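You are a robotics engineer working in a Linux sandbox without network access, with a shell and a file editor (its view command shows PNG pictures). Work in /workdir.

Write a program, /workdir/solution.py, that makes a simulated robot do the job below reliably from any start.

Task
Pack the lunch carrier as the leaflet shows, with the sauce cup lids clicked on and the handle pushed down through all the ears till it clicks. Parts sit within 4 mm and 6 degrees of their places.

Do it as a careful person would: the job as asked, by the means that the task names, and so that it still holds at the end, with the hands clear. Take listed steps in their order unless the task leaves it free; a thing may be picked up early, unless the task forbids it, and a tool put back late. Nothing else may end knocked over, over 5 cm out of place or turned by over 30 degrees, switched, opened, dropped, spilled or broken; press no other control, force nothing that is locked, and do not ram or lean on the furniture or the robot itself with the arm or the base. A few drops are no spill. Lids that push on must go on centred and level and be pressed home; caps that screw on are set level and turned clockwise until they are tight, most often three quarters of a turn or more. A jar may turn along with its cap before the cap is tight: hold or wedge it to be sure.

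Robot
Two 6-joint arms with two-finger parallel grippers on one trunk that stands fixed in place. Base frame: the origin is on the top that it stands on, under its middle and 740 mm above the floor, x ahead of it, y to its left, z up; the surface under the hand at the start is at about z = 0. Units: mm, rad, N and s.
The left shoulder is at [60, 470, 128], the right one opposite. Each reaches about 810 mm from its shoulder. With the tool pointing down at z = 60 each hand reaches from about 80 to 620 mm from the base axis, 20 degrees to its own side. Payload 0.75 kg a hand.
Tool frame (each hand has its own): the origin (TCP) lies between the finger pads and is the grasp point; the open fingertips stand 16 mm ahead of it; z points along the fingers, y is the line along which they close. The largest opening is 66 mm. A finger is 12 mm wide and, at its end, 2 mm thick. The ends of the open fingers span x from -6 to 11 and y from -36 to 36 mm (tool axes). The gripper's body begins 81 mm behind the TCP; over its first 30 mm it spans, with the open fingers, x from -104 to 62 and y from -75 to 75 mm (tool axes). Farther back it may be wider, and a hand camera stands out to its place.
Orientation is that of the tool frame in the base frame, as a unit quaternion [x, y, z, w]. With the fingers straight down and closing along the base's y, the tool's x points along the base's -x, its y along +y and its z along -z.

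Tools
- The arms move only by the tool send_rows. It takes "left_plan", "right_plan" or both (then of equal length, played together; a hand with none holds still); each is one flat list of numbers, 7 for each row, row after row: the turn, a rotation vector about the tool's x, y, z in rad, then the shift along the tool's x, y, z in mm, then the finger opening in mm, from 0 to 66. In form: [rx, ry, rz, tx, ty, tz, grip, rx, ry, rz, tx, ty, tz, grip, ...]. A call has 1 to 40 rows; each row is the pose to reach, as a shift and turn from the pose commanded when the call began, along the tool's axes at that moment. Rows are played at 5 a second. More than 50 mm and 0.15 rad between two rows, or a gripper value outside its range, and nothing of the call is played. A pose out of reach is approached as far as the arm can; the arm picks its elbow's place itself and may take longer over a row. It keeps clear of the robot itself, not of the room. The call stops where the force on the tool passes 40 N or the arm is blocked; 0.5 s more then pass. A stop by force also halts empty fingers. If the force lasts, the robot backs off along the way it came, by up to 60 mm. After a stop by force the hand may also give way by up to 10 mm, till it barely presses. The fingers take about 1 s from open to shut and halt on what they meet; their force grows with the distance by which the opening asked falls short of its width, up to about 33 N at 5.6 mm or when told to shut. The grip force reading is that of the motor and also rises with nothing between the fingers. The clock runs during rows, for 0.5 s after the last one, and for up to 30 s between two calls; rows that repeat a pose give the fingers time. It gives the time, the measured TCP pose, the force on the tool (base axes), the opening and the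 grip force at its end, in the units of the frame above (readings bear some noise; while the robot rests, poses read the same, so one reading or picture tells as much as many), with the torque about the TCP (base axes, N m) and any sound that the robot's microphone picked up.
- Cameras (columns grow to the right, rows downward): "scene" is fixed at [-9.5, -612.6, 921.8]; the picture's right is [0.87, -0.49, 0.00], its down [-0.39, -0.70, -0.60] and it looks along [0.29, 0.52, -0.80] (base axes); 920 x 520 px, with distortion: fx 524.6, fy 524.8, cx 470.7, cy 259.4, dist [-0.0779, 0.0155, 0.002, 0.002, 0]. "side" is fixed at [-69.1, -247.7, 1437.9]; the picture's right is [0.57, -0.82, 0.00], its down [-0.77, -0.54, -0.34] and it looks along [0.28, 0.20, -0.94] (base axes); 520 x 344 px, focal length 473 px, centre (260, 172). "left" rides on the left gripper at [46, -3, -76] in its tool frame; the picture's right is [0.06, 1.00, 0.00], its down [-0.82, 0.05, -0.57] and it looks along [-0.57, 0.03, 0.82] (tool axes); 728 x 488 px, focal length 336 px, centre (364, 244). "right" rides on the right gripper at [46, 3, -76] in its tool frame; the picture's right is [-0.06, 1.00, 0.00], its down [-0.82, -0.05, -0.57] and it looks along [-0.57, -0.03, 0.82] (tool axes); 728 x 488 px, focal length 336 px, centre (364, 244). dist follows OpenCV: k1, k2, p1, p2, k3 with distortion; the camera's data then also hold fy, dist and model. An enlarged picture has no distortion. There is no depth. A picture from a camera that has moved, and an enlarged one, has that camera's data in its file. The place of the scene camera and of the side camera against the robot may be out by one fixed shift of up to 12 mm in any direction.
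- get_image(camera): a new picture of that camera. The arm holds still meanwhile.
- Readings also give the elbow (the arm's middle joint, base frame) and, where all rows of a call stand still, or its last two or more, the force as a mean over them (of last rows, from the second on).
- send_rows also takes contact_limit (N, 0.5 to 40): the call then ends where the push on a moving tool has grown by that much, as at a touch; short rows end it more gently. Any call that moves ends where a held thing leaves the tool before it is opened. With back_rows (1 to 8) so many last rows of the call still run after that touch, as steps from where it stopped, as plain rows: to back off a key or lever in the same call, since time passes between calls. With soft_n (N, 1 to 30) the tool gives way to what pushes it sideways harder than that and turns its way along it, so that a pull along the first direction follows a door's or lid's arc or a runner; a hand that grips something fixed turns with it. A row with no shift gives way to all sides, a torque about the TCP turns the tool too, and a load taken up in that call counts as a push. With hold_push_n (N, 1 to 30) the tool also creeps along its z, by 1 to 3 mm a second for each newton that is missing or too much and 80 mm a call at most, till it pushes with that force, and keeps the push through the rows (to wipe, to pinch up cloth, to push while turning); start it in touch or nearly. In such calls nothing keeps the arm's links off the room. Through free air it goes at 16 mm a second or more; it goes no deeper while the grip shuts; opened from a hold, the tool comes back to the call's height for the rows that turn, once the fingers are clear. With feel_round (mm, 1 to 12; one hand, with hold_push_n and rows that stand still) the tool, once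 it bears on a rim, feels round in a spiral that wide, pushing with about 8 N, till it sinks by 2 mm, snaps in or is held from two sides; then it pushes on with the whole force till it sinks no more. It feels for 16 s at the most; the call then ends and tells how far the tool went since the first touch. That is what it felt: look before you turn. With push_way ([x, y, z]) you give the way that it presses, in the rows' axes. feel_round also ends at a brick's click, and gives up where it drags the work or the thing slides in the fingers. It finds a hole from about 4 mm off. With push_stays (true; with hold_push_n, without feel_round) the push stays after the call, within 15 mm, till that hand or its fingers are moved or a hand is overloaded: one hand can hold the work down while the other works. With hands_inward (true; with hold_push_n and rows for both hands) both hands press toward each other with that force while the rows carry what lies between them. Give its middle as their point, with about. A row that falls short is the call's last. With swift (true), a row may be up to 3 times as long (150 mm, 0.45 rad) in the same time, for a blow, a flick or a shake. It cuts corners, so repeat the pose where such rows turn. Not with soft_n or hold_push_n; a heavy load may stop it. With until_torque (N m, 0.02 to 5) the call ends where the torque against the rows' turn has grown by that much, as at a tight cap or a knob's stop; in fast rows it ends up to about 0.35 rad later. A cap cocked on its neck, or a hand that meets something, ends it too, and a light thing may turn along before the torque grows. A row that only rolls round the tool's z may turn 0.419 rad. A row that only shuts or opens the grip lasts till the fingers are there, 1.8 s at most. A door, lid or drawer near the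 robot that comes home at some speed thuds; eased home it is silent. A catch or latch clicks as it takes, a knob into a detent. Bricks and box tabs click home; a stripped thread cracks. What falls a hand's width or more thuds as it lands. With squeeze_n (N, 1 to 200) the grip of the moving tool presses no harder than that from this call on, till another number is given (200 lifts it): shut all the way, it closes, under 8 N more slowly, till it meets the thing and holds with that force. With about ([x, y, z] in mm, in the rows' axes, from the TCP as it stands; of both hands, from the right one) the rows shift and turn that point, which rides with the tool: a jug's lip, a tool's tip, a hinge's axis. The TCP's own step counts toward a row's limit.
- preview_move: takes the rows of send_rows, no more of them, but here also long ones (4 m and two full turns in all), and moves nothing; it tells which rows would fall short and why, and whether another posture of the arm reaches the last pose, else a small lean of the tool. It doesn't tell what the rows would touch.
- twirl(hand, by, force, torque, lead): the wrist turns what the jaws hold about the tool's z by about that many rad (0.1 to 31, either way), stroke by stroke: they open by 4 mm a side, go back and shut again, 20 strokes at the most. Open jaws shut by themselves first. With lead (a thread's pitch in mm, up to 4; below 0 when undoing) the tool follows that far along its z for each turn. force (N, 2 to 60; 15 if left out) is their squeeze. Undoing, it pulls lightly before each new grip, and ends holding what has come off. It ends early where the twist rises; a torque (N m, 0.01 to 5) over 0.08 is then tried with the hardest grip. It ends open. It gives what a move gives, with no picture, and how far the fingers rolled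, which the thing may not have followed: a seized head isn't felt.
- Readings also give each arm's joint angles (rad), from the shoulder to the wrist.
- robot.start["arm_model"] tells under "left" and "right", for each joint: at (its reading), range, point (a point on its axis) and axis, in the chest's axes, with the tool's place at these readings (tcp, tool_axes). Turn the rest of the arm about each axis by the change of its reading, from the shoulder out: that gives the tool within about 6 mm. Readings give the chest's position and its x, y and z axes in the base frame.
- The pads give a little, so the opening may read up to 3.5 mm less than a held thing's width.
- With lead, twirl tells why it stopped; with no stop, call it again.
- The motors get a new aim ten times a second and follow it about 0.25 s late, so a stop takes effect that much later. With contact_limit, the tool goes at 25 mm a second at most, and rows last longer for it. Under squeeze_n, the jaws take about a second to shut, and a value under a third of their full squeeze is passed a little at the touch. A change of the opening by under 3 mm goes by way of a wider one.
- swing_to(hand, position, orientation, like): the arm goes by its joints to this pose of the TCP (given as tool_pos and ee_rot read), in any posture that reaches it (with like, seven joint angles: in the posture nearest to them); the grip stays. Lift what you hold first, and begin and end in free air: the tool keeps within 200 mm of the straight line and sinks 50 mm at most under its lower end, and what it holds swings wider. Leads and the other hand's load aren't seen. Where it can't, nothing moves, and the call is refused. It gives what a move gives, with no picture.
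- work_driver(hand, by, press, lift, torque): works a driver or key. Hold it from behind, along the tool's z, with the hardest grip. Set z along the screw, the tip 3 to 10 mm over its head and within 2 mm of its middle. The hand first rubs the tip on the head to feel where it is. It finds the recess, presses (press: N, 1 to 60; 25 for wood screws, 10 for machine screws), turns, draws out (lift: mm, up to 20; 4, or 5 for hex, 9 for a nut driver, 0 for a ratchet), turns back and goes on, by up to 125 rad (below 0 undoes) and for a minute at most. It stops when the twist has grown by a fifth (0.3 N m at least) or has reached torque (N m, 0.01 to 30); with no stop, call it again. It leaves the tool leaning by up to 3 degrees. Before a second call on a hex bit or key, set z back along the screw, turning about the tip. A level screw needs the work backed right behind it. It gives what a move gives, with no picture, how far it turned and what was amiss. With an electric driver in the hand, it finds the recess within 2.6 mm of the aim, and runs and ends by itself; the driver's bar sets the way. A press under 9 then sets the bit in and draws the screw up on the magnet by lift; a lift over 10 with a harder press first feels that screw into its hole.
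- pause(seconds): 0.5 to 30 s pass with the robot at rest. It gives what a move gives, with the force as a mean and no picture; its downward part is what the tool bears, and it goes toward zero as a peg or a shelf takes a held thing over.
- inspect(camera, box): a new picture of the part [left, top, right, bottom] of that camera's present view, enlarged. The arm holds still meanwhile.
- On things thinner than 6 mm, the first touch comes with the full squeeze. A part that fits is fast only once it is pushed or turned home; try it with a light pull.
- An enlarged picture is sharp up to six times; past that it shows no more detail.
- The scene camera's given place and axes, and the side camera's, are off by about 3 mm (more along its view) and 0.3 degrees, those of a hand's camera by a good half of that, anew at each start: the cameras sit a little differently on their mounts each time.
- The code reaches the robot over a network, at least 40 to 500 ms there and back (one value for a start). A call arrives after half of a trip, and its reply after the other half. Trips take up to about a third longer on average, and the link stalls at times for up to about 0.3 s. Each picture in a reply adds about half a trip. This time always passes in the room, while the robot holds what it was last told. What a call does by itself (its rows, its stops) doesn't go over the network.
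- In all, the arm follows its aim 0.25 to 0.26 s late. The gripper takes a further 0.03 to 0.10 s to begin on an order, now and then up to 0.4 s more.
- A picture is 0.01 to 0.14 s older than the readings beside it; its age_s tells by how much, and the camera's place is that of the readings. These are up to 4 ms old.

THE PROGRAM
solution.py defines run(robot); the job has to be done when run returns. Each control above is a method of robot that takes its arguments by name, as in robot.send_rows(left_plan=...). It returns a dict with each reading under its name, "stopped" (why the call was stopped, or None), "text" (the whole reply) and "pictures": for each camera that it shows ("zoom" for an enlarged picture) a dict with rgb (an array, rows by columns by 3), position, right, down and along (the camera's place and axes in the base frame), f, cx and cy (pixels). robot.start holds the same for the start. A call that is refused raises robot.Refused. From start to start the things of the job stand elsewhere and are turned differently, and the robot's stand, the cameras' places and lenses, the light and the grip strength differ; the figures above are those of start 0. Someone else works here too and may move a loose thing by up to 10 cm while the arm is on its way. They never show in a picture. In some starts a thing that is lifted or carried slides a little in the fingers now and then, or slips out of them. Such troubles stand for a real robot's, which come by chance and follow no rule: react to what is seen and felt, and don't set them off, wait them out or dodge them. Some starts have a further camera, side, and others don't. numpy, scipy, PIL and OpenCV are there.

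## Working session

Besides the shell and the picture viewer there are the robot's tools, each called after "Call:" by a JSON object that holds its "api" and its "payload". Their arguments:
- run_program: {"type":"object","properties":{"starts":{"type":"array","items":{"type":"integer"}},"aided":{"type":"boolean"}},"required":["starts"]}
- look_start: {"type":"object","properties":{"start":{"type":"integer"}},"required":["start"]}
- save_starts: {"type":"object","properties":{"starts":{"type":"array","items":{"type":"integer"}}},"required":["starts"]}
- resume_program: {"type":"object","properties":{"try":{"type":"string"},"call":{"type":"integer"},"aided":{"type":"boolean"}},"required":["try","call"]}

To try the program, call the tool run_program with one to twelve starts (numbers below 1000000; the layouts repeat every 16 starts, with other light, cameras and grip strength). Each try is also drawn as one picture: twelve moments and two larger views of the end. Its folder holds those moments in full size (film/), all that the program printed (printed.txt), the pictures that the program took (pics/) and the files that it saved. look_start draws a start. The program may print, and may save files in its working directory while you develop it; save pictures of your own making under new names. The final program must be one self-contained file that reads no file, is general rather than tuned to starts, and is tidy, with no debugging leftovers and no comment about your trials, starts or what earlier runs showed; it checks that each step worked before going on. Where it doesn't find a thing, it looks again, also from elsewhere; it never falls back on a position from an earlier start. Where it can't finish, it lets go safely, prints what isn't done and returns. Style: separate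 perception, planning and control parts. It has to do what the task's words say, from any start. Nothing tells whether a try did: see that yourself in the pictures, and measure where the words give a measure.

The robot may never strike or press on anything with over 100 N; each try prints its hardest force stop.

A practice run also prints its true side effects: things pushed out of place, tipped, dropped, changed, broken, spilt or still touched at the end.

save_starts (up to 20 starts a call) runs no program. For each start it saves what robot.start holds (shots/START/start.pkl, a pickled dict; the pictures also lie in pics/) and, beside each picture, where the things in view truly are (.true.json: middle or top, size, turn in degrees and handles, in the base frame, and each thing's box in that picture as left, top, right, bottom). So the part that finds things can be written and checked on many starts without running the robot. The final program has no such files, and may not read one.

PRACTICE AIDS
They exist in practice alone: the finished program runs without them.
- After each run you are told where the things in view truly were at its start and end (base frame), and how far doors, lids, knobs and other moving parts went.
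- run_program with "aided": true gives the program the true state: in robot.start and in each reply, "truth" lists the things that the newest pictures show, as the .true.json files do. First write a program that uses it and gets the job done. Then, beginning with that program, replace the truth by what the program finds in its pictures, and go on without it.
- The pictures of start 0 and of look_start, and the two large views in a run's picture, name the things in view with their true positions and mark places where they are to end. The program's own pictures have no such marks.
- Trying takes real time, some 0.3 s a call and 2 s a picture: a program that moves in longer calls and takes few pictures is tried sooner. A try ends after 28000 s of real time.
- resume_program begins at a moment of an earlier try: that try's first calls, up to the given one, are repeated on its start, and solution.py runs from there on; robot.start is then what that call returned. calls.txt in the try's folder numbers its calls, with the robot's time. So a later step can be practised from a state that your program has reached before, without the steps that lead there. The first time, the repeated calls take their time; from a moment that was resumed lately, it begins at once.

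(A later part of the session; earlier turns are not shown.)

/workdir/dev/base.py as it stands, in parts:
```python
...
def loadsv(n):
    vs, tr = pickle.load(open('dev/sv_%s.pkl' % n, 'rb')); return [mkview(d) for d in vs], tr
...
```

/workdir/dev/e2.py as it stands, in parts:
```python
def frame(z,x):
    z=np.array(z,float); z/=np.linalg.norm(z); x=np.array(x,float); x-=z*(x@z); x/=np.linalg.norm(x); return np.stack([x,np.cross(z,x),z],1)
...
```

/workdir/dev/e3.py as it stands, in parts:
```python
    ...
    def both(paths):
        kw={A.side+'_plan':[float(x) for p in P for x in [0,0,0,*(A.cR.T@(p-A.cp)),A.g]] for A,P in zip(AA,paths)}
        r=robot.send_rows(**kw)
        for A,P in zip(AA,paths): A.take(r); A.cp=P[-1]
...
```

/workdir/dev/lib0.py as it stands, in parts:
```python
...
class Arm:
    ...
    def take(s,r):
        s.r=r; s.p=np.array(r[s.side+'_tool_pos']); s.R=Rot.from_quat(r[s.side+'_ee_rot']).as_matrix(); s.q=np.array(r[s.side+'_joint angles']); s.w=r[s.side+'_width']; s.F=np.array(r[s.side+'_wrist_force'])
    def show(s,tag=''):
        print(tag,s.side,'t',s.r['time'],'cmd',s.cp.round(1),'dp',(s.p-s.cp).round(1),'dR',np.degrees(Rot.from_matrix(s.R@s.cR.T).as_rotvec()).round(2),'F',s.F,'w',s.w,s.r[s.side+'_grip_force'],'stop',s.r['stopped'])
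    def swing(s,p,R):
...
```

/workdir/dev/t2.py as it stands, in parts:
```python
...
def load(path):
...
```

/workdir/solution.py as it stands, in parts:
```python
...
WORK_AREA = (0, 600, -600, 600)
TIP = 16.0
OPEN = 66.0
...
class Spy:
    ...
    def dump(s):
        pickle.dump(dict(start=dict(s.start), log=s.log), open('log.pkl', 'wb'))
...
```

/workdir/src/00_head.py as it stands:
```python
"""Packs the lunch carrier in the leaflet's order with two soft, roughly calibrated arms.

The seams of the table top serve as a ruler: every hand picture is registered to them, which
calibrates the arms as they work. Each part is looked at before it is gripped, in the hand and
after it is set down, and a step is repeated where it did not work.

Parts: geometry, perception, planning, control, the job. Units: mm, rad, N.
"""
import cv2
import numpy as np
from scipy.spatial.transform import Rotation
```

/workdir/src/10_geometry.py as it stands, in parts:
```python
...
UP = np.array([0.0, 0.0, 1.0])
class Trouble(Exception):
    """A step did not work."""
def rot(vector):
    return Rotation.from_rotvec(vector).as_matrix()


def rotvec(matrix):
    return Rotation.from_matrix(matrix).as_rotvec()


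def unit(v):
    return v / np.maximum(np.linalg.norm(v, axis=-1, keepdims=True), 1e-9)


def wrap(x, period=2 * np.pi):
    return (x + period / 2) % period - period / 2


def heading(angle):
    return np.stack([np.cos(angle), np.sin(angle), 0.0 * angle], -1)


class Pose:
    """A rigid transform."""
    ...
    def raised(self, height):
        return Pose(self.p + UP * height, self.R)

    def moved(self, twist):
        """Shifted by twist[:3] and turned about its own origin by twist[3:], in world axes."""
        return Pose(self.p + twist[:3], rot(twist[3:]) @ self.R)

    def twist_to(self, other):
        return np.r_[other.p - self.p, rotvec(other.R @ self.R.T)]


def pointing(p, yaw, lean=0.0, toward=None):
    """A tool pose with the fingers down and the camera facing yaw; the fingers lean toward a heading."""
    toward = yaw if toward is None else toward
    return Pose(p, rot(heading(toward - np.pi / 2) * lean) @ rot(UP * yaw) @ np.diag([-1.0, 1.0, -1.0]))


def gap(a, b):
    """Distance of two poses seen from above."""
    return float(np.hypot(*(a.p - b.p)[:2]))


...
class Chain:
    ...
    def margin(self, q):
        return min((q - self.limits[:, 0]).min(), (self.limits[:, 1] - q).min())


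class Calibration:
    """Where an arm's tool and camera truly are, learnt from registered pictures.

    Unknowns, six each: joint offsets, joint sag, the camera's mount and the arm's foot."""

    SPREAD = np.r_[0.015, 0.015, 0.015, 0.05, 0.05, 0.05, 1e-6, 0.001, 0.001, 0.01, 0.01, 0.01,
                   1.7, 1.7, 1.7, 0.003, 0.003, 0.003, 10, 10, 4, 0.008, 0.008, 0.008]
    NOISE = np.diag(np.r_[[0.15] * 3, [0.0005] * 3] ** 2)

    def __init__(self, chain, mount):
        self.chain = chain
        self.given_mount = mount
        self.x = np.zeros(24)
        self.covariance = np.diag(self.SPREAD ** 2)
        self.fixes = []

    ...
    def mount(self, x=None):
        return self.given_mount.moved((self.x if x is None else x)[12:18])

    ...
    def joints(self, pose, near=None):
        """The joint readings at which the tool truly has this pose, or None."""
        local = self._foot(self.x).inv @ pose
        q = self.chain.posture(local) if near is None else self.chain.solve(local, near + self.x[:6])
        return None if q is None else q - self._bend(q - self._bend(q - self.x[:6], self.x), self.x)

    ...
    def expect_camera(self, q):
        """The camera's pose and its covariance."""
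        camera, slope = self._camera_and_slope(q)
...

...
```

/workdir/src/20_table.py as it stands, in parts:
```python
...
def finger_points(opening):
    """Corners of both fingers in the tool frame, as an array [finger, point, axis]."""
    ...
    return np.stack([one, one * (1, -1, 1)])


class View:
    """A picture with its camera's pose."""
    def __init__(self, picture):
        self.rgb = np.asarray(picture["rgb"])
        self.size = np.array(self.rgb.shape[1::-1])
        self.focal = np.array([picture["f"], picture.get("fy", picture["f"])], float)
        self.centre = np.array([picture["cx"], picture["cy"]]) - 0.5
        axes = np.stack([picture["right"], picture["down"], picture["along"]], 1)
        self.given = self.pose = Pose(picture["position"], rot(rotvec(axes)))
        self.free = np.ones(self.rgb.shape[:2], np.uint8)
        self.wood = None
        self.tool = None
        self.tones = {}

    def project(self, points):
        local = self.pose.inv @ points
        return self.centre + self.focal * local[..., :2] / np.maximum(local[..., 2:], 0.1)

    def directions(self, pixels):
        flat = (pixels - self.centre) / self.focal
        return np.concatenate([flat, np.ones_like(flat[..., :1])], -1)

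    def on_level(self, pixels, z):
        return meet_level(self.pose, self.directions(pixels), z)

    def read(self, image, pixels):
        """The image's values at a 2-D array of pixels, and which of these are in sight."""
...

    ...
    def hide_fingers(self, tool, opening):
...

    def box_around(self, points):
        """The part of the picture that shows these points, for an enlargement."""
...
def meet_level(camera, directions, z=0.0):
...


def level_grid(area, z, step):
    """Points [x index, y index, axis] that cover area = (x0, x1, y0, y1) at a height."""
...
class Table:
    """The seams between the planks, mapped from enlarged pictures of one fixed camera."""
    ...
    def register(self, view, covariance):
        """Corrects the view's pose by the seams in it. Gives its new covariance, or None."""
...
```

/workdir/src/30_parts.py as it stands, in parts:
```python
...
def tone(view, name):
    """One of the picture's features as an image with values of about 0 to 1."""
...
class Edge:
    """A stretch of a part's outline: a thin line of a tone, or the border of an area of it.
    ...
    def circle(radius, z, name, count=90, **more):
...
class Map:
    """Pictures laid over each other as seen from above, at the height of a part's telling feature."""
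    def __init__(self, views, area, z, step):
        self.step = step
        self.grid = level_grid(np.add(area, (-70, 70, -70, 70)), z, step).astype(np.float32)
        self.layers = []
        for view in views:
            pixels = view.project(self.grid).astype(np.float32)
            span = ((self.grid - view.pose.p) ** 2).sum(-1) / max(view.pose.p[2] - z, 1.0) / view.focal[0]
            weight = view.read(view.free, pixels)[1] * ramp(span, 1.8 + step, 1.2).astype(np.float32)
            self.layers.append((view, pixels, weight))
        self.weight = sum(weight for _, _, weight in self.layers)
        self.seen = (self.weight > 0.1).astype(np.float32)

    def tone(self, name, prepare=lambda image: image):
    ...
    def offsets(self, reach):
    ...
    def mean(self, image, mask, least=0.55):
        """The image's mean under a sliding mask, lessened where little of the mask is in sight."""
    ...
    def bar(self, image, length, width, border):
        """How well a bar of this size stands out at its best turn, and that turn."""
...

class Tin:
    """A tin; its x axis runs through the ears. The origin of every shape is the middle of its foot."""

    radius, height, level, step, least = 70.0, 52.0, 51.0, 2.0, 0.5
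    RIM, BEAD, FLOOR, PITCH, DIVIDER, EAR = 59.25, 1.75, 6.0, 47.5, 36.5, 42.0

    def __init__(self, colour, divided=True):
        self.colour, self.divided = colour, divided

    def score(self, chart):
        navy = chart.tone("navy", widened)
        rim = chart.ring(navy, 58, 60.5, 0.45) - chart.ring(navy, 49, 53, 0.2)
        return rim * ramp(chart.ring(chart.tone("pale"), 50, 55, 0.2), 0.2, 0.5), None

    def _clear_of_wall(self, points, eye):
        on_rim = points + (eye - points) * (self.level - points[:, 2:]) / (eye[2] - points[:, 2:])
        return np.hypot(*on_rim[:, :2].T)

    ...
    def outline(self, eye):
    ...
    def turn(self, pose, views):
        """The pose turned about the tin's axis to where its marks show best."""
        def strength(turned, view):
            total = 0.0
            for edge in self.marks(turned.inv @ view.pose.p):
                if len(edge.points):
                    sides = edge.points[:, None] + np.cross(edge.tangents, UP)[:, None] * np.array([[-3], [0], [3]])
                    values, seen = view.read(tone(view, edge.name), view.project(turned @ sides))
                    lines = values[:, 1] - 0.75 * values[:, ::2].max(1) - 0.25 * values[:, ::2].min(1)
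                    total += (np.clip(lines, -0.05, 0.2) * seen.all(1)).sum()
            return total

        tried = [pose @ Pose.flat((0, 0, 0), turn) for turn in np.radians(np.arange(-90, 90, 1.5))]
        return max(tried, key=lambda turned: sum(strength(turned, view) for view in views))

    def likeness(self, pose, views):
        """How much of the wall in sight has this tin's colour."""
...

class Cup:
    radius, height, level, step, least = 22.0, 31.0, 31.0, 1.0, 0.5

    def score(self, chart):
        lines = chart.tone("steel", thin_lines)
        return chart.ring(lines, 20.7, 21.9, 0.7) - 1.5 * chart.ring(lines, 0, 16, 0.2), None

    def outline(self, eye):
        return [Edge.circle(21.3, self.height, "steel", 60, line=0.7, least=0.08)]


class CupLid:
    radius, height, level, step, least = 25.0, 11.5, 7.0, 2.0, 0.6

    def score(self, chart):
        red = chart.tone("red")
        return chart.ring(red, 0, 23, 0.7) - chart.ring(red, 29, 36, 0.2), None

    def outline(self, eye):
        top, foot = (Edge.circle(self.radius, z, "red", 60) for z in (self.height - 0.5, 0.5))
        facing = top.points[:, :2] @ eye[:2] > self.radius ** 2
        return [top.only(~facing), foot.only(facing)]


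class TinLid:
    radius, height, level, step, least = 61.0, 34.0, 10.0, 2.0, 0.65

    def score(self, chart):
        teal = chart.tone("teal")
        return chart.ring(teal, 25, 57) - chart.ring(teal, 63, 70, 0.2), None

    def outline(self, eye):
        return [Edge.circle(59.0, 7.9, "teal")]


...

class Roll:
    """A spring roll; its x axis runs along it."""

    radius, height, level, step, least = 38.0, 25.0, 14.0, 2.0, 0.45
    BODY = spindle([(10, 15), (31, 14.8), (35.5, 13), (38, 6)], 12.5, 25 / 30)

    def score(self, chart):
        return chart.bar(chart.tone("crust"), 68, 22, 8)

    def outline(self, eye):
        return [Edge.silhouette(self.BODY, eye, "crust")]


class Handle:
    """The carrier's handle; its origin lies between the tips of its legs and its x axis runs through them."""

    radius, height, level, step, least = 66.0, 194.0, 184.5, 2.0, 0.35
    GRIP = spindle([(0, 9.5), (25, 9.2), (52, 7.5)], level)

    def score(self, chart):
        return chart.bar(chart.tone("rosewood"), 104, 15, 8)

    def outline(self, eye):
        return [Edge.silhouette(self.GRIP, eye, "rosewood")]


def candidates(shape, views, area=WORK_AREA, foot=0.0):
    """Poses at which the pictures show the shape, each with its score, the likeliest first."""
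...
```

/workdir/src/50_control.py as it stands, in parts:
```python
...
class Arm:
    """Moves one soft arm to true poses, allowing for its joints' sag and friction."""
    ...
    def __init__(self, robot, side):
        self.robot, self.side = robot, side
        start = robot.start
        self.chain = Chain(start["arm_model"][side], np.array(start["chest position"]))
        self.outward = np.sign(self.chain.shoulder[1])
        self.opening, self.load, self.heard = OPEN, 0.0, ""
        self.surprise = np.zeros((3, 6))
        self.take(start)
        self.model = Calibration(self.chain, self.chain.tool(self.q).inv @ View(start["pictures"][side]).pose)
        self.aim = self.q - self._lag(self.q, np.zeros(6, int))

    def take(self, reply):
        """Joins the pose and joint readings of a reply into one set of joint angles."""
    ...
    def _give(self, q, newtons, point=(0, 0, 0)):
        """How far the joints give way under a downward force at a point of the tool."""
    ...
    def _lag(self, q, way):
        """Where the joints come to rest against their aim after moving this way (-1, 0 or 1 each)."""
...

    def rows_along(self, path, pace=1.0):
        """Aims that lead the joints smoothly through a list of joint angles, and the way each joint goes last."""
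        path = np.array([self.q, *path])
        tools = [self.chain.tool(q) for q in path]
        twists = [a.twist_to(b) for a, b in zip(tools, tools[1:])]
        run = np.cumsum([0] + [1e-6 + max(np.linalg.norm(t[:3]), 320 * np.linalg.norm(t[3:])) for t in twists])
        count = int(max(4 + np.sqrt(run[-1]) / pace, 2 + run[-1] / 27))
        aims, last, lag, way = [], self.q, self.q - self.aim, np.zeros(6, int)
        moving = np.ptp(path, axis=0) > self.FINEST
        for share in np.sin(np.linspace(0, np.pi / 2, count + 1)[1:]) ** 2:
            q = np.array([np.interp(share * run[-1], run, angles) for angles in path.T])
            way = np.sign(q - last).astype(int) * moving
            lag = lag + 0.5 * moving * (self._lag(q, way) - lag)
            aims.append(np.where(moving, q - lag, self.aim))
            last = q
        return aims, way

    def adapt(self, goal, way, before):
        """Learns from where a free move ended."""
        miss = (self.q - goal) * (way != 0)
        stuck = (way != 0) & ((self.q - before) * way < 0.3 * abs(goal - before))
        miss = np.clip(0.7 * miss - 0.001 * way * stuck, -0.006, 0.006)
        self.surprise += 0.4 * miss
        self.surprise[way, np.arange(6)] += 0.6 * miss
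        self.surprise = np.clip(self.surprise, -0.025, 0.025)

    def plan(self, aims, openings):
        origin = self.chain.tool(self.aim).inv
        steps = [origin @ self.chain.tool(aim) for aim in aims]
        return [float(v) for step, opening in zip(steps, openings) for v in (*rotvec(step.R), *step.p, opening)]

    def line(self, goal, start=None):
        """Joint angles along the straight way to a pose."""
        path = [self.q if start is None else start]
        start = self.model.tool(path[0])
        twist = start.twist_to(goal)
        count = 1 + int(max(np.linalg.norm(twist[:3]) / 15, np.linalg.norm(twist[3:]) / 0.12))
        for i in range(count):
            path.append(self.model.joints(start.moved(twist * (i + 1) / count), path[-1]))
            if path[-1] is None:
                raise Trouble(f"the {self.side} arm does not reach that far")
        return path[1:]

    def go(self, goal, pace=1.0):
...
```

```bash
cd /workdir && python3 - <<'EOF'
s = open('src/00_head.py').read().replace('import cv2\n', 'import copy\n\nimport cv2\n')
open('src/00_head.py', 'w').write(s)
s = open('src/20_table.py').read()
s = s.replace("self.given = self.pose = Pose(", "self.pose = Pose(").replace("        self.tool = None\n", "")
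s = s.replace('''    def project(self, points):''', '''    def within(self, frame):
        """The same picture with its camera's pose told in another frame."""
        other = copy.copy(self)
        other.pose = frame.inv @ self.pose
        return other

    def project(self, points):''')
s = s.replace('''    def directions(self, pixels):
        flat = (pixels - self.centre) / self.focal
        return np.concatenate([flat, np.ones_like(flat[..., :1])], -1)

    def on_level(self, pixels, z):
        return meet_level(self.pose, self.directions(pixels), z)

''', '')
s = s.replace('''        for view in views:
            view.pose = self.camera
''', '''        self.wood = np.median([view.wood for view in views if view.wood is not None], 0)
        for view in views:
            view.pose, view.wood = self.camera, self.wood
''')
open('src/20_table.py', 'w').write(s)
s = open('src/10_geometry.py').read()
s = s.replace("1.7, 1.7, 1.7, 0.003, 0.003, 0.003,", "1.7, 1.7, 1.7, 0.005, 0.005, 0.005,")
s = s.replace("NOISE = np.diag(np.r_[[0.15] * 3, [0.0005] * 3] ** 2)", "NOISE = np.diag(np.r_[[0.2] * 3, [0.0008] * 3] ** 2)")
s = s.replace('''    def moved(self, twist):''', '''    def turned(self, angle):
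        return Pose(self.p, self.R @ rot(UP * angle))

    def moved(self, twist):''')
open('src/10_geometry.py', 'w').write(s)
s = open('src/30_parts.py').read()
s = s.replace("tried = [pose @ Pose.flat((0, 0, 0), turn) for", "tried = [pose.turned(turn) for")
s = s.replace('''class Tin:
    """A tin; its x axis runs through the ears. The origin of every shape is the middle of its foot."""

    radius, height, level, step, least = 70.0, 52.0, 51.0, 2.0, 0.5
''', '''class Shape:
    """What a kind of part looks like. Its origin is the middle of its foot.

    score() tells where a map at the height level, with cells step mm wide, shows it (above least);
    outline() gives the edges that a camera sees from a place in the part's own frame."""

    step, least = 2.0, 0.4
    round = False
    foot, foot_doubt = 0.0, 0.2

    def hull(self):
        return np.vstack([Edge.circle(self.radius, z, "", 12).points for z in (0, self.height)])

    def columns(self):
        """Upright cylinders that enclose the part, as rows of x, y, top and radius."""
        return np.array([[0, 0, self.height, self.radius]])

    def turn(self, pose, views):
        return pose


class Tin(Shape):
    """A tin; its x axis runs through the ears."""

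    radius, height, level = 62.0, 52.0, 51.0
''')
s = s.replace('''    def _clear_of_wall(''', '''    def columns(self):
        return np.array([[0, 0, self.height, self.radius], [60, 0, self.EAR, 14], [-60, 0, self.EAR, 14]])

    def _clear_of_wall(''')
s = s.replace('''class Cup:
    radius, height, level, step, least = 22.0, 31.0, 31.0, 1.0, 0.5''', '''class Cup(Shape):
    radius, height, level, step, round = 22.0, 31.0, 31.0, 1.0, True''')
s = s.replace('''class CupLid:
    radius, height, level, step, least = 25.0, 11.5, 7.0, 2.0, 0.6''', '''class CupLid(Shape):
    radius, height, level, round = 25.0, 11.5, 7.0, True''')
s = s.replace('''class TinLid:
    radius, height, level, step, least = 61.0, 34.0, 10.0, 2.0, 0.65''', '''class TinLid(Shape):
    radius, height, level, round = 61.0, 34.0, 10.0, True''').replace("Edge.circle(59.0, 7.9,", "Edge.circle(59.0, 7.3,")
s = s.replace("class Roll:", "class Roll(Shape):").replace("radius, height, level, step, least = 38.0, 25.0, 14.0, 2.0, 0.45", "radius, height, level, foot_doubt = 38.0, 25.0, 14.0, 3.0")
s = s.replace("class Handle:", "class Handle(Shape):").replace("radius, height, level, step, least = 66.0, 194.0, 184.5, 2.0, 0.35", "radius, height, level, least, foot = 66.0, 194.0, 184.5, 0.35, 10.0")
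s = s.replace('''    def score(self, chart):
        return chart.bar(chart.tone("crust")''', '''    def columns(self):
        return np.array([[x, 0, self.height, 17] for x in (-24, 0, 24)])

    def score(self, chart):
        return chart.bar(chart.tone("crust")''')
s = s.replace('''    def score(self, chart):
        return chart.bar(chart.tone("rosewood")''', '''    def hull(self):
        return np.array([(x, y, z) for x in (-66, 66) for y in (-7, 7) for z in (0, 100, self.height)], float)

    def columns(self):
        return np.array([[x, 0, self.height, 16] for x in np.linspace(-56, 56, 6)])

    def score(self, chart):
        return chart.bar(chart.tone("rosewood")''')
open('src/30_parts.py', 'w').write(s)
EOF
cat > src/35_scene.py <<'EOF'
def find_leaflet(views):
    """The middle of the leaflet's foot, with x pointing away from the robot, or None."""
    chart = Map(views, (480, 700, -550, 550), 0.0, 4.0)
    pale, (x, y), best = chart.tone("pale"), chart.offsets(210), (0.35, None)
    for turn in np.radians(np.arange(-24, 25, 3)):
        beyond = np.where(abs(y * np.cos(turn) - x * np.sin(turn)) < 205, x * np.cos(turn) + y * np.sin(turn), 99)
        score = chart.mean(pale, abs(beyond - 12) < 12, 0.8) - chart.mean(pale, abs(beyond + 12) < 12, 0.5)
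        if score.max() > best[0]:
            best = score.max(), Pose.flat(chart.grid.reshape(-1, 3)[score.argmax()], turn)
    return best[1]


class Part:
    """A thing of the job: where it stands, or how it sits in the hand that holds it."""

    def __init__(self, name, shape):
        self.name, self.shape = name, shape
        self.pose = self.grip = None
        self.packed = False

    def refit(self, views, guess=None, doubt=4.0, least=0.45):
        """Refines the pose of the standing part; tells whether the pictures show it there."""
        spread = (doubt, doubt, self.shape.foot_doubt, 1e-4, 1e-4, 1e-4 if self.shape.round else 0.06)
        pose, share, covariance = fit_outline(self.shape, guess or self.pose, views, spread)
        if share < least or covariance[0, 0] + covariance[1, 1] > 1.5 ** 2:
            return False
        self.pose = Pose.flat(pose.p, pose.yaw)
        return True

    def refit_grip(self, views):
        """Refines how the part sits in the hand, from pictures told in the tool's frame."""
        grip, share, _ = fit_outline(self.shape, self.grip, views, (3, 1.5, 3, 0.03, 0.08, 0.02))
        if share > 0.3:
            self.grip = grip
        return share > 0.3


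class Scene:
    """All the parts and what else stands on the table."""

    def __init__(self):
        self.tins = [Part("teal tin", Tin("teal")), Part("cream tin", Tin("pale")),
                     Part("yellow tin", Tin("yellow", divided=False))]
        self.cups = [Part("sauce cup", Cup()) for _ in range(2)]
        self.cup_lids = [Part("sauce cup lid", CupLid()) for _ in range(2)]
        self.rolls = [Part("spring roll", Roll()) for _ in range(2)]
        self.lid, self.handle = Part("tin lid", TinLid()), Part("carrier handle", Handle())
        self.parts = [*self.tins[::2], self.tins[1], self.handle, self.lid, *self.cup_lids, *self.cups, *self.rolls]
        self.leaflet = self.holder = None

    def columns(self, without=()):
        """Upright cylinders round all that stands on the table, as rows of x, y, top and radius."""
        bodies = [(part.pose, part.shape.columns()) for part in self.parts
                  if part.pose and not part.grip and part not in without]
        if self.holder:
            bodies.append((self.holder, np.array([[x, 0, 50, 42] for x in np.linspace(-60, 60, 5)])))
        return np.vstack([np.zeros((0, 4))] + [np.c_[pose @ rows[:, :3], rows[:, 3]] for pose, rows in bodies])

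    def search(self, part, views, area=WORK_AREA):
        """Looks for the part in an area, leaving out the places of other parts."""
        others, shape = self.columns([p for p in self.parts if p is part or p.packed and part.packed]), part.shape
        for _, pose in candidates(shape, views, area, part.pose.p[2] if part.packed else shape.foot):
            if (np.hypot(*(others[:, :2] - pose.p[:2]).T) < others[:, 3] + 8).any() and part is not self.handle:
                continue
            if part.pose is None and part in self.tins and shape.likeness(pose, views) < 0.12:
                continue
            pose = fit_outline(shape, pose, views, (5, 5, 0.1, 1e-4, 1e-4, 0.1), (8.0, 4.0))[0]
            if part.refit(views, shape.turn(pose, views)):
                return True
        return False

    def follow(self, part, views):
        """Finds the part again, at its place or as far off as somebody may have moved it."""
        x, y = part.pose.p[:2]
        return part.refit(views) or self.search(part, views, (x - 140, x + 140, y - 140, y + 140))

    def survey(self, views):
        """Looks for all parts that are not found yet, and gives those that are still missing."""
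        for part in self.parts:
            if part.pose is None and self.search(part, views) and part is self.handle:
                self.holder = part.pose.raised(-part.pose.p[2])
        return [part for part in self.parts if part.pose is None]


EOF
cat > src/40_plan.py <<'EOF'
# ======================================================================================
# Planning
# ======================================================================================

class Grasp:
    """How a kind of part is held: the tool's pose in the part's frame, and the fingers' figures."""

    PAD_MIDDLE = 2.5

    def __init__(self, tips, width, opening, weight, release=7.0, squeeze=200.0, lean=0.0):
        self.tool = pointing(tips, 0.0, lean, np.pi / 2) @ Pose((-self.PAD_MIDDLE, 0, -TIP))
        self.width, self.opening, self.weight = width, opening, weight
        self.release, self.squeeze = release, squeeze


def grasp_of(part):
    shape = part.shape
    if isinstance(shape, Tin):
        return Grasp((0, 0, 22), 2, 20, 2.0, 14) if shape.divided else Grasp((0, Tin.RIM, 33), 3, 18, 2.5, 12)
    if isinstance(shape, Handle):
        return Grasp((0, 13 * np.sin(HANDLE_LEAN), shape.level - 13 * np.cos(HANDLE_LEAN)), 19, 50, 1.2, 25,
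                     lean=HANDLE_LEAN)
    return {Cup: Grasp((0, 0, 22), 43, 62, 0.4), CupLid: Grasp((0, 0, 4.5), 50, 66, 0.1),
            Roll: Grasp((0, 0, 9.5), 30, 50, 0.3, 5.0, 12.0), TinLid: Grasp((0, 0, 19), 24, 50, 1.0, 20)}[type(shape)]


HANDLE_LEAN = 0.6


class Planner:
    """Chooses grasps, places and ways that keep the arms clear of everything."""

    BODY = np.array([(x, y, z) for x in np.linspace(-104, 70, 7) for y in np.linspace(-75, 75, 6) for z in (-78, -140)])
    ENOUGH = 25.0

    def __init__(self, scene, arms):
        self.scene, self.arms = scene, arms
        feet = [(*arm.chain.shoulder[:2], top, radius) for arm in arms for top, radius in ((18, 115), (150, 72))]
        self.fixed = np.array([(0, 0, 2000, 28), (0, 0, 90, 55), *feet], float)

    def room(self, points, without=()):
        """How far each point is from the nearest obstacle."""
        columns = np.vstack([self.fixed, self.scene.columns(without)])
        beside = np.linalg.norm(points[:, None, :2] - columns[:, :2], axis=-1) - columns[:, 3]
        room = np.maximum(beside, points[:, 2:] - columns[:, 2]).min(1)
        if self.scene.leaflet:
            x, y, z = (self.scene.leaflet.inv @ points).T
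            room = np.minimum(room, np.max([abs(y) - 240, z - 270, 0.45 * z - 0.89 * x], 0))
        return room

    def clearance(self, arm, q, opening, without=()):
        """The least room round the hand, the forearm and what the hand holds."""
        tool, (elbow, wrist) = arm.model.tool(q), arm.chain.frames(q)[1][[2, 4]]
        points = [self.BODY, *finger_points(opening)] + ([arm.held.grip @ arm.held.shape.hull()] if arm.held else [])
        return min(self.room(tool @ np.vstack(points), without).min(),
                   self.room(np.linspace(wrist, elbow, 8)[:5], without).min() - 40)

    def best(self, arm, poses, opening, without=()):
        """The index of the pose that the arm takes most safely."""
        def merit(pose):
            q = arm.model.joints(pose)
            if q is None or arm.model.joints(pose.raised(50)) is None:
                return -np.inf
            return (min(self.clearance(arm, q, opening, without), 35) - 2 * abs(q[5])
                    - 100 * max(0.3 - arm.chain.margin(q), 0))

        merits = [merit(pose) for pose in poses]
        if max(merits) == -np.inf:
            raise Trouble(f"the {arm.side} arm does not reach that far")
        return int(np.argmax(merits))

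    def face(self, arm, part):
        """Turns the part's frame, as far as its symmetry allows, to where it is best gripped."""
        grasp = grasp_of(part)
        frames = [part.pose.turned(a) for a in np.radians(np.arange(0, 360, 15 if part.shape.round else 180))]
        part.pose = frames[self.best(arm, [frame @ grasp.tool for frame in frames], grasp.opening, [part])]

    def arm_for(self, part):
        return min(self.arms, key=lambda arm: np.hypot(*(part.pose.p - arm.chain.shoulder)[:2]))

    def overlook(self, arm, part):
        """A pose above the grasp from which the hand's camera sees the whole part."""
        grasp = part.pose @ grasp_of(part).tool
        over = Pose(np.r_[part.pose.p[:2], grasp.p[2]], grasp.R) @ Pose((0.35 * part.shape.radius, 0, 0))
        poses = [over.raised(height) for height in np.arange(45 + 2 * part.shape.radius, 40, -15.0)]
        return next((pose for pose in poses if arm.model.joints(pose) is not None), grasp.raised(50))

    def lookout(self, arm, spot):
        """A pose out of the other arm's way from which the hand's camera sees the spot."""
        return pointing((spot.p[0] + 10, spot.p[1] + 345 * arm.outward, 255), -arm.outward * np.pi / 2, 0.26)

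    def work_spot(self, tin):
        """A free place for the carrier that both arms reach well, turned for the arm that sets the handle."""
        places = level_grid((150, 340, -110, 90), 0, 5.0).reshape(-1, 3)
        setter = self.arm_for(self.scene.handle)
        cost = 4 * np.maximum(Tin.radius + 45 - self.room(places + 5 * UP - 99 * UP, [tin]), 0)
        cost += 0.1 * np.linalg.norm(places - tin.pose.p, axis=1) + 2 * np.maximum(200 - np.linalg.norm(places, axis=1), 0)
        for arm in self.arms:
            far = np.linalg.norm((places - arm.chain.shoulder)[:, :2], axis=1)
            cost += 0.05 * np.maximum(far - 480, 0) ** 2
        place = places[cost.argmin()]
        return Pose.flat(place, np.arctan2(*(place - setter.chain.shoulder)[1::-1]) - np.pi / 2)

    def route(self, arm, goal):
        """Legs of joint angles that lead to the goal: up and in, across, then out and down."""
        end = arm.model.joints(goal)
        if end is None:
            raise Trouble(f"the {arm.side} arm does not reach that far")
        start, opening = arm.pose, max(arm.width, arm.opening)
        enough = min([self.ENOUGH] + [self.clearance(arm, q, opening) - 3 for q in (arm.q, end)])

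        def drawn_in(pose, height, reach):
            out = (pose.p - arm.chain.shoulder) * (1, 1, 0)
            return Pose(pose.p - unit(out) * max(np.linalg.norm(out) - reach, 0), pose.R).raised(max(height - pose.p[2], 0))

        def length(stops):
            return np.linalg.norm(np.diff([pose.p for pose in (start, *stops, goal)], axis=0), axis=1).sum()

        lowest, best = min(start.p[2], goal.p[2]), (-np.inf, None)
        ways = [(drawn_in(start, height, reach), drawn_in(goal, height, reach))
                for height in np.arange(lowest, max(lowest, 380) + 1, 35) for reach in (999, 430, 340, 250)]
        for first, second in sorted(ways, key=length):
            if arm.model.joints(first) is None or arm.model.joints(second) is None:
                continue
            up, down = arm.line(first), arm.line(second, end)[::-1] + [end]
            across = list(np.linspace(up[-1], down[0], 3 + int(abs((down[0] - up[-1]) * (20, 20, 15, 8, 8, 5)).max())))
            room = min(self.clearance(arm, q, opening) for q in up + across + down)
            if room > best[0]:
                best = room, [up, across, down]
            if room >= enough:
                break
        if best[0] < min(enough, 5):
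            raise Trouble(f"the {arm.side} arm finds no clear way")
        return best[1]


EOF
python3 - <<'EOF'
s = open('/workdir/src/50_control.py').read()
s = s.replace('''        self.opening, self.load, self.heard = OPEN, 0.0, ""
''', '''        self.opening, self.load, self.heard = OPEN, 0.0, ""
        self.held = self.partner = self.view = None
''')
a = s.index('    def rows_along'); b = s.index('    def adapt')
s = s[:a] + '''    def aims_along(self, legs, pace=1.0):
        """Aims that lead smoothly along legs (lists of joint angles), and the way each joint goes last."""
        aims, last, lag, way = [], self.q, self.q - self.aim, np.zeros(6, int)
        for number, leg in enumerate(legs):
            path = np.array([last, *leg])
            tools = [self.chain.tool(q) for q in path]
            twists = [a.twist_to(b) for a, b in zip(tools, tools[1:])]
            run = np.cumsum([0] + [1e-6 + max(np.linalg.norm(t[:3]), 320 * np.linalg.norm(t[3:])) for t in twists])
            if run[-1] < 1 and (aims or number < len(legs) - 1):
                continue
            count = int(max(4 + np.sqrt(run[-1]) / pace, 2 + run[-1] / 26))
            moving = np.ptp(path, axis=0) > self.FINEST
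            for share in np.sin(np.linspace(0, np.pi / 2, count + 1)[1:]) ** 2:
                q = np.where(moving, [np.interp(share * run[-1], run, angles) for angles in path.T], last)
                way = np.where(moving, np.sign(q - last), way).astype(int)
                lag = lag + 0.4 * moving * (self._lag(q, way) - lag)
                aims.append(q - lag)
                last = q
        return aims, way

''' + s[b:]
a = s.index('    def plan('); b = s.index('    def line')
s = s[:a] + '''    def rows(self, aims):
        origin = self.chain.tool(self.aim).inv
        steps = [origin @ self.chain.tool(aim) for aim in aims]
        return [float(v) for step in steps for v in (*rotvec(step.R), *step.p, self.opening)]

    def stopped_at(self, aims):
        """The aim that holds after a stop: the one on the way that lies nearest to the tool."""
        tool = self.chain.tool(self.q)
        on_the_way = np.vstack([np.linspace(a, b, 12) for a, b in zip([self.aim, *aims], aims)])
        return min(on_the_way, key=lambda aim: np.linalg.norm(self.chain.tool(aim).twist_to(tool) * (1, 1, 1, 50, 50, 50)))

''' + s[b:]
a = s.index('    def go(')
s = s[:a] + '''    def go(self, *goals, pace=1.0, free=True):
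        """Moves in straight lines through poses; free tells that nothing is touched."""
        legs = [self.line(goals[0])]
        for goal in goals[1:]:
            legs.append(self.line(goal, legs[-1][-1]))
        follow({self: legs}, pace, free)

    def miss(self, goal, point=(0, 0, 0)):
        """How far a point of the tool is from where it would be at the goal."""
        return self.pose @ point - goal @ point

    def settle(self, goal, point=(0, 0, 0), within=0.8, tries=6):
        """Comes down to a pose, again and again till a point of the tool is over its place."""
        for _ in range(tries):
            self.go(*([goal] if self.miss(goal)[2] > 5 else [goal.raised(9), goal]))
            if np.hypot(*self.miss(goal, point)[:2]) < within:
                return

    def press(self, newtons, point=(0, 0, 0)):
        """Presses down harder by so much with a point of the tool."""
        give = self._give(self.q, newtons, point)
        play({self: [self.aim + give * share for share in (*np.linspace(0, 1, 4 + int(abs(newtons) / 3))[1:], 1)]})

    def grip(self, opening, squeeze=200.0):
        self.opening = min(opening, OPEN)
        play({self: [self.aim] * 2}, squeeze_n=squeeze)

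    def look(self, table, picture=None):
        """A picture of the hand's camera with its true pose, which also refines the calibration."""
        if picture is None:
            self.take(self.robot.pause(seconds=0.5))
            picture = self.robot.get_image(camera=self.side)["pictures"][self.side]
        view = self._view(picture)
        covariance = table.register(view, self.model.expect_camera(self.q)[1])
        if covariance is not None:
            self.model.learn(self.q, view.pose, covariance)
        view.pose = self.pose @ self.model.mount()
        if view.wood is None:
            view.wood = table.wood
        self.view = view
        return view

    def look_closely(self, points):
        """An enlarged picture of what lies at these points."""
        box = self.view.within(self.view.pose @ (self.pose @ self.model.mount()).inv).box_around(points)
        return self._view(self.robot.inspect(camera=self.side, box=box)["pictures"]["zoom"])

    def _view(self, picture):
        view = View(picture)
        view.pose, view.wood = self.pose @ self.model.mount(), self.view and self.view.wood
        view.hide_fingers(self.pose, self.width)
        return view


def play(aims, **options):
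    """Plays rows for one or both arms together; aims maps each arm to its list."""
    length = max(len(own) for own in aims.values())
    first = next(iter(aims))
    for start in range(0, length, 40):
        part = {arm: (own + own[-1:] * (length - len(own)))[start:start + 40] for arm, own in aims.items()}
        reply = first.robot.send_rows(**{arm.side + "_plan": arm.rows(own) for arm, own in part.items()}, **options)
        for arm in (first, first.partner):
            arm.take(reply)
        for arm, own in part.items():
            arm.aim = arm.stopped_at(own) if reply["stopped"] else own[-1]
            arm.heard += reply["text"]
        if reply["stopped"]:
            raise Trouble(reply["stopped"])


def follow(legs, pace=1.0, free=True):
    """Leads one or both arms along their ways; legs maps each arm to its lists of joint angles."""
    plans = {arm: (arm.q, *arm.aims_along(own, pace)) for arm, own in legs.items()}
    play({arm: aims for arm, (_, aims, _) in plans.items()})
    if free:
        for arm, (before, _, way) in plans.items():
            arm.adapt(legs[arm][-1][-1], way, before)


'''
open('/workdir/src/50_control.py', 'w').write(s)
EOF
cat > src/60_job.py <<'EOF'
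# ======================================================================================
# The job
# ======================================================================================

class Job:
    """Packs the carrier step by step."""

    # Poses of the left hand, mirrored for the right: place, heading of the camera, lean and its heading.
    SURVEY = [((300, 330, 280), 90, 0, 0), ((340, 300, 290), 0, 12, 0), ((130, 240, 290), 0, 12, 90),
              ((280, 165, 290), -90, 0, 0), ((380, 150, 290), -165, 22, -45)]

    def __init__(self, robot):
        self.robot = robot
        self.arms = left, right = Arm(robot, "left"), Arm(robot, "right")
        left.partner, right.partner = right, left
        self.scene = Scene()
        self.planner = Planner(self.scene, self.arms)
        self.whole_scene = View(robot.start["pictures"]["scene"])
        self.table = self.top = None

    def steps(self):
        scene = self.scene
        return [("the look at the table", self.survey),
                ("the teal tin", self.set_base),
                ("the first sauce cup", lambda: self.put_in(scene.cups[0], 29.0)),
                ("the second sauce cup", lambda: self.put_in(scene.cups[1], -29.0)),
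                ("the first sauce cup lid", lambda: self.cap(scene.cup_lids[0], scene.cups[0])),
                ("the second sauce cup lid", lambda: self.cap(scene.cup_lids[1], scene.cups[1])),
                ("the cream tin", lambda: self.stack(scene.tins[1])),
                ("the first spring roll", lambda: self.put_in(scene.rolls[0], 24.0)),
                ("the second spring roll", lambda: self.put_in(scene.rolls[1], -24.0)),
                ("the yellow tin", lambda: self.stack(scene.tins[2])),
                ("the tin lid", lambda: self.stack(scene.lid)),
                ("the handle", self.set_handle)]

    # Looking

    def scene_view(self, points):
        view = View(self.robot.inspect(camera="scene", box=self.whole_scene.box_around(points))["pictures"]["zoom"])
        if self.table:
            view.pose, view.wood = self.table.camera, self.table.wood
        return view

    def survey(self):
        fixed = [self.scene_view([(x, y + side, 0) for x in (30, 600) for side in (-150, 150)])
                 for y in (-420, -140, 140, 420)]
        self.table = Table(fixed)
        self.whole_scene.pose = self.table.camera
        views = [arm.look(self.table, self.robot.start["pictures"][arm.side]) for arm in self.arms]
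        for place, yaw, lean, toward in self.SURVEY:
            follow({arm: [arm.line(pointing(np.multiply(place, (1, arm.outward, 1)),
                                            *np.radians([yaw * arm.outward, lean, toward * arm.outward])))]
                    for arm in self.arms}, pace=1.5)
            views += [arm.look(self.table) for arm in self.arms]
        self.scene.leaflet = find_leaflet(views)
        missing = self.scene.survey(fixed + views)
        if missing:
            raise Trouble("not to be seen: " + ", ".join(part.name for part in missing))
        self.top = self.scene.tins[0]
        for arm in self.arms:
            self.stand_by(arm)

    def find(self, part, views):
        if not self.scene.follow(part, views):
            raise Trouble(f"the {part.name} is not to be seen")

    def look_at_work(self, arm, height=60):
        """Pictures of the carrier's top from the working hand and from the other one."""
        around = self.top.pose @ np.vstack([Edge.circle(85, z, "", 12).points for z in (10, 52 + height)])
        return [arm.look(self.table), arm.partner.look_closely(around)]

    # Moving

    def travel(self, arm, goal):
        follow({arm: self.planner.route(arm, goal)}, pace=1.2 if arm.held else 1.7)

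    def stand_by(self, arm):
        lookout = self.planner.lookout(arm, self.top.pose)
        if np.linalg.norm(arm.miss(lookout, (-100, 0, 0))) > 30:
            arm.opening = OPEN
            self.travel(arm, lookout)
            arm.look(self.table)

    def pick(self, part):
        """Takes the part up with the nearer arm, and gives that arm."""
        arm, grasp = self.planner.arm_for(part), grasp_of(part)
        self.stand_by(arm.partner)
        depth = part.shape.height - (grasp.tool @ (0, 0, TIP))[2]
        for _ in range(4):
            self.planner.face(arm, part)
            before, arm.opening = part.pose, OPEN
            self.travel(arm, self.planner.overlook(arm, part))
            views = [arm.look(self.table)]
            self.find(part, views)
            if gap(before, part.pose) < 10 and abs(wrap(before.yaw - part.pose.yaw)) < 0.2:
                arm.go((part.pose @ grasp.tool).raised(depth + 22), pace=1.7)
                views.append(arm.look(self.table))
                if part.refit(views[1:]) and part.refit(views):
                    break
        else:
            raise Trouble(f"the {part.name} does not stay where it is seen")
        goal, arm.opening = part.pose @ grasp.tool, grasp.opening
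        arm.settle(goal.raised(depth + 5), within=2.5)
        arm.go(goal)
        for _ in range(3):
            if abs(arm.miss(goal)[2]) > 1.5:
                arm.settle(goal, tries=1)
        arm.grip(0.0, grasp.squeeze)
        if not grasp.width - 5 < arm.width < grasp.width + 3:
            raise Trouble(f"the fingers did not close on the {part.name}")
        seen, part.grip = arm.pose.inv @ part.pose, grasp.tool.inv
        part.grip.p[::2] = seen.p[::2]
        arm.held, arm.load = part, grasp.weight
        arm.go(arm.pose.raised(45))
        return arm

    def bring(self, arm, place, above):
        """Carries the held part over a place, given by a function, and looks at both.

        Gives the pose of the tool that sets the part down there."""
        part = arm.held
        turns = np.radians(np.arange(0, 360, 30 if part is self.scene.lid else 180))
        turn = turns[self.planner.best(arm, [place().turned(a).raised(above) @ part.grip.inv for a in turns], arm.width)]
        self.travel(arm, place().turned(turn).raised(above) @ part.grip.inv)
        views = self.look_at_work(arm, 30 + part.shape.height)
        part.refit_grip([view.within(arm.pose) for view in views])
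        return turn, views

    def let_go(self, arm):
        part = arm.held
        pose = arm.pose @ part.grip
        arm.grip(arm.width + grasp_of(part).release)
        part.pose, part.grip, arm.held, arm.load = pose, None, None, 0.0
        arm.go(arm.pose.raised(45))
        arm.opening = OPEN

    def check_view(self, arm):
        over = Pose(np.r_[self.top.pose.p[:2], self.top.pose.p[2]], pointing((0, 0, 0), arm.pose.yaw + np.pi).R) @ Pose((20, 0, 0))
        pose = next(p for p in (over.raised(h) for h in range(190, 40, -15)) if arm.model.joints(p) is not None)
        self.travel(arm, pose)
        return self.look_at_work(arm, 10)

    # The steps

    def set_base(self):
        tin = self.top
        spot = self.planner.work_spot(tin)
        arm = self.pick(tin)
        tin.pose = spot
        self.stand_by(arm.partner)
        turn, _ = self.bring(arm, lambda: spot, 30)
        goal = spot.turned(turn) @ tin.grip.inv
        arm.go(goal.raised(6))
        arm.go(goal.raised(-3), free=False)
        self.let_go(arm)
        tin.pose, tin.packed = spot, True
        self.find(tin, self.check_view(arm))

    def put_in(self, part, aside):
        arm, tin = self.pick(part), self.top

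        def place():
            return tin.pose @ Pose.flat((0, aside, Tin.FLOOR), np.pi / 2 * part.shape.round)

        turn, views = self.bring(arm, place, 65)
        self.find(tin, views)
        goal = place().turned(turn) @ part.grip.inv
        arm.settle(goal.raised(48), part.grip.p, 2.0)
        if part.shape.round:
            arm.settle(goal.raised(9), part.grip.p, 1.2)
            arm.go(goal.raised(-2), free=False)
        else:
            arm.settle(goal.raised(24), part.grip.p, 1.2)
            arm.go(goal.raised(11), free=False)
        self.let_go(arm)
        part.pose, part.packed = place(), True
        views = self.check_view(arm)
        self.find(tin, views)
        self.find(part, views)

    def cap(self, lid, cup):
        arm, tin = self.pick(lid), self.top

        def place():
            return Pose.flat(cup.pose.p + UP * Cup.height, tin.pose.yaw + np.pi / 2)

        turn, views = self.bring(arm, place, 45)
        self.find(tin, views)
        self.find(cup, views)
        goal = place().turned(turn) @ lid.grip.inv
        arm.settle(goal.raised(18), lid.grip.p, 2.0)
        arm.settle(goal.raised(4), lid.grip.p, 0.8)
        arm.go(goal.raised(-10), free=False)
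        arm.heard, pressed = "", 0
        while "click" not in arm.heard and pressed < 30:
            arm.press(6, lid.grip.p)
            pressed += 6
        arm.press(-pressed, lid.grip.p)
        self.let_go(arm)
        lid.pose, lid.packed = place().raised(-9), True
        views = self.check_view(arm)
        self.find(tin, views)
        self.find(lid, views)

    def stack(self, part):
        arm, tin = self.pick(part), self.top

        def place():
            return tin.pose.raised(Tin.PITCH)

        turn, views = self.bring(arm, place, 35)
        self.find(tin, views[1:])
        goal = place().turned(turn) @ part.grip.inv
        arm.settle(goal.raised(9), part.grip.p, 0.8)
        arm.go(goal.raised(-4), free=False)
        self.let_go(arm)
        part.pose, part.packed, self.top = place(), True, part
        self.find(part, self.check_view(arm))

    def set_handle(self):
        raise Trouble("not written")


EOF
cat > dev/harness.py <<'EOF'
import pickle, time, traceback, os, io
np.set_printoptions(suppress=True, linewidth=200, precision=1)
class Spy:
    def __init__(s, robot):
        s._r = robot; s.start = robot.start; s.Refused = robot.Refused; s.n = 0; s.log = []; s.truth = robot.start.get('truth'); s.t = 0; s.last = None
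    def __getattr__(s, name):
        f = getattr(s._r, name)
        def call(**kw):
            s.n += 1
            r = f(**kw); d = dict(r); d.pop('pictures', None)
            s.log.append((s.n, name, kw, d)); s.t = r.get('time', s.t)
            if 'time' in r: s.last = r
            if r.get('pictures') and r.get('truth'): s.truth = r['truth']
            odd = [l for l in r['text'].split('\n') if l and not l.startswith(('time', 'left_', 'right_', 'chest', 'left joints', 'right joints', 'truth'))]
            if odd and not r.get('pictures'): print('   #%d' % s.n, ' | '.join(odd)[:300])
            return r
        return call
SPY = None; VIEWS = []; FITS = []
def P(p): return '%s yaw %.1f tilt %s' % (p.p, np.degrees(p.yaw), np.degrees(p.R[:2, 2]))
def view_id(v):
    if not hasattr(v.tones, 'ident') and '_id' not in v.tones:
        v.tones['_id'] = len(VIEWS)
        VIEWS.append(dict(rgb=cv2.imencode('.png', v.rgb)[1].ravel(), f=v.focal, c=v.centre, p=v.pose.p, R=v.pose.R, free=cv2.imencode('.png', v.free)[1].ravel(), wood=v.wood, n=SPY.n, truth=SPY.truth))
    return v.tones['_id']
_fit = fit_outline
def fit_outline(shape, pose, views, spread, *a, **k):
    out = _fit(shape, pose, views, spread, *a, **k)
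    FITS.append(dict(shape=(type(shape).__name__, dict(shape.__dict__)), pose=(pose.p, pose.R), out=(out[0].p, out[0].R), views=[(view_id(v), v.pose.p, v.pose.R) for v in views], spread=spread, a=a, k=k, share=out[1], n=SPY.n))
    d = pose.twist_to(out[0])
    if len(views) < 8: print('   fit%d %s v%d share %.2f moved %s %s -> %s' % (len(FITS) - 1, type(shape).__name__, len(views), out[1], d[:3], np.degrees(d[3:]), out[0].p))
    return out
def traced(cls, name, after):
    f = getattr(cls, name)
    def g(self, *a, **k):
        r = f(self, *a, **k); after(self, r, *a, **k); return r
    setattr(cls, name, g)
def held(arm): return ' held ' + P(arm.pose @ arm.held.grip) if arm.held else ''
traced(Arm, 'go', lambda s, r, *g, **k: print('   go #%d miss %s%s' % (SPY.n, s.miss(g[-1]), '' if k.get('free', True) else held(s))))
traced(Arm, 'grip', lambda s, r, *a, **k: print('   grip #%d %s width %.1f force %.1f' % (SPY.n, s.side, s.width, SPY.last[s.side + '_grip_force'])))
traced(Arm, 'press', lambda s, r, *a, **k: print('   press #%d %.0f F %s tool %s%s' % (SPY.n, a[0], SPY.last[s.side + '_wrist_force'], s.pose.p, held(s))))
_learn = Calibration.learn; LEARN = []
def learn(s, q, cam, cov):
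    d = s.expect_camera(q)[0].twist_to(cam); LEARN.append((s.chain.shoulder[1] > 0, q, cam.p, cam.R, cov, d, SPY.n)); _learn(s, q, cam, cov)
Calibration.learn = learn
class Pk(pickle.Pickler):
    def persistent_id(s, o):
        if isinstance(o, Spy): return 'robot'
        if isinstance(o, type) and globals().get(o.__name__) is o and o.__module__ == Pose.__module__: return o.__name__
class Un(pickle.Unpickler):
    def persistent_load(s, i): return SPY if i == 'robot' else G[i]
G = dict(globals())
def report(job):
    tr = SPY.truth or []
    base = [t for t in tr if t['name'] == job.top.name]
    if base:
        B = Pose.flat(base[0]['centre'][:2] + [0], np.radians(base[0]['yaw']))
        print('  TRUE', '; '.join('%s %s yaw %.0f tilt %s' % (t['name'], B.inv @ t['centre'], np.degrees(wrap(np.radians(t['yaw']) - B.yaw, np.pi)), t.get('tilt')) for t in tr if np.hypot(*(B.inv @ t['centre'])[:2]) < 70))
    B = job.top.pose.raised(-job.top.pose.p[2])
    print('  SEEN', '; '.join('%s %s yaw %.1f' % (p.name, (B.inv @ p.pose).p, np.degrees(wrap(p.pose.yaw - B.yaw, np.pi))) for p in job.scene.parts if p.packed))
def run(robot):
    global SPY
    SPY = Spy(robot); first = 0; t0 = time.time()
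    try:
        if RESUME: first = RESUME[1]; job, SPY.n = Un(open('/workdir/runs/%s/state%d.pkl' % RESUME, 'rb')).load()
        else: job = Job(SPY)
        for i, (name, step) in enumerate(job.steps()):
            if i < first: continue
            for a in job.arms:
                if a.view: a.view.tones = {}
            Pk(open('state%d.pkl' % i, 'wb')).dump((job, SPY.n))
            if i > LAST: break
            print('STEP %d %s after call %d t=%.0f real %.0f cpu %.0f' % (i, name, SPY.n, SPY.t, time.time() - t0, time.process_time()))
            step(); report(job)
    except Exception:
        traceback.print_exc(file=sys.stdout)
    finally:
        pickle.dump(dict(log=SPY.log, views=VIEWS, fits=FITS, learn=LEARN), open('log.pkl', 'wb'))
import sys
EOF
cat > dev/mk.sh <<'EOF'
#!/bin/bash
# mk.sh [last step] [run dir] [first step] [extra file]
cd /workdir; cat src/[0-6]*.py dev/harness.py $4 > solution.py
echo "LAST = ${1:-99}" >> solution.py
if [ -n "$2" ] && [ "$2" != "-" ]; then echo "RESUME = ('$2', $3)" >> solution.py; else echo "RESUME = None" >> solution.py; fi
python3 -c "import runpy; runpy.run_path('solution.py')"
EOF
chmod +x dev/mk.sh; dev/mk.sh
cat > dev/t9.py <<'EOF'
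exec(open('dev/base.py').read())
for n in sys.argv[1:]:
    views, tr = loadsv(n); t = time.time()
    sc = Scene(); L = find_leaflet(views[4:]); print(n, L.p, np.degrees(L.yaw), [x for x in tr if x[0] == 'leaflet'], time.time() - t)
    print(sc.survey(views), time.time() - t)
    print([(p.name, int(min(np.hypot(*(x[1] - p.pose.p)[:2]) for x in tr if x[0] == p.name))) for p in sc.parts if p.pose])
EOF
python3 dev/t9.py 1 2 6 13
```

```text
1 [562. 276.   0.] 0.0 [('leaflet', array([662.67, 263.01, 133.  ]), np.float64(-1.551048502801952))] 0.26756715774536133
[] 11.492043495178223
[('teal tin', 2), ('yellow tin', 4), ('cream tin', 2), ('carrier handle', 4), ('tin lid', 5), ('sauce cup lid', 5), ('sauce cup lid', 7), ('sauce cup', 6), ('sauce cup', 7), ('spring roll', 1), ('spring roll', 4)]
2 [594. 140.   0.] 0.0 [('leaflet', array([693.05, 129.18, 133.  ]), np.float64(-1.5913480456821694))] 0.2241840362548828
[] 11.243236780166626
[('teal tin', 6), ('yellow tin', 6), ('cream tin', 6), ('carrier handle', 7), ('tin lid', 5), ('sauce cup lid', 6), ('sauce cup lid', 7), ('sauce cup', 6), ('sauce cup', 6), ('spring roll', 6), ('spring roll', 5)]
6 [542. 280.   0.] -6.000000000000001 [('leaflet', array([638.95, 264.26, 133.  ]), np.float64(-1.693867292593086))] 0.2130107879638672
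[] 11.082934617996216
[('teal tin', 3), ('yellow tin', 4), ('cream tin', 3), ('carrier handle', 5), ('tin lid', 3), ('sauce cup lid', 3), ('sauce cup lid', 3), ('sauce cup', 3), ('sauce cup', 4), ('spring roll', 4), ('spring roll', 3)]
13 [558. 216.   0.] 3.0000000000000004 [('leaflet', array([654.78, 230.55, 133.  ]), np.float64(-1.524239657763403))] 0.22286748886108398
[] 10.791244745254517
[('teal tin', 1), ('yellow tin', 3), ('cream tin', 2), ('carrier handle', 4), ('tin lid', 1), ('sauce cup lid', 4), ('sauce cup lid', 3), ('sauce cup', 3), ('sauce cup', 4), ('spring roll', 1), ('spring roll', 1)]
```

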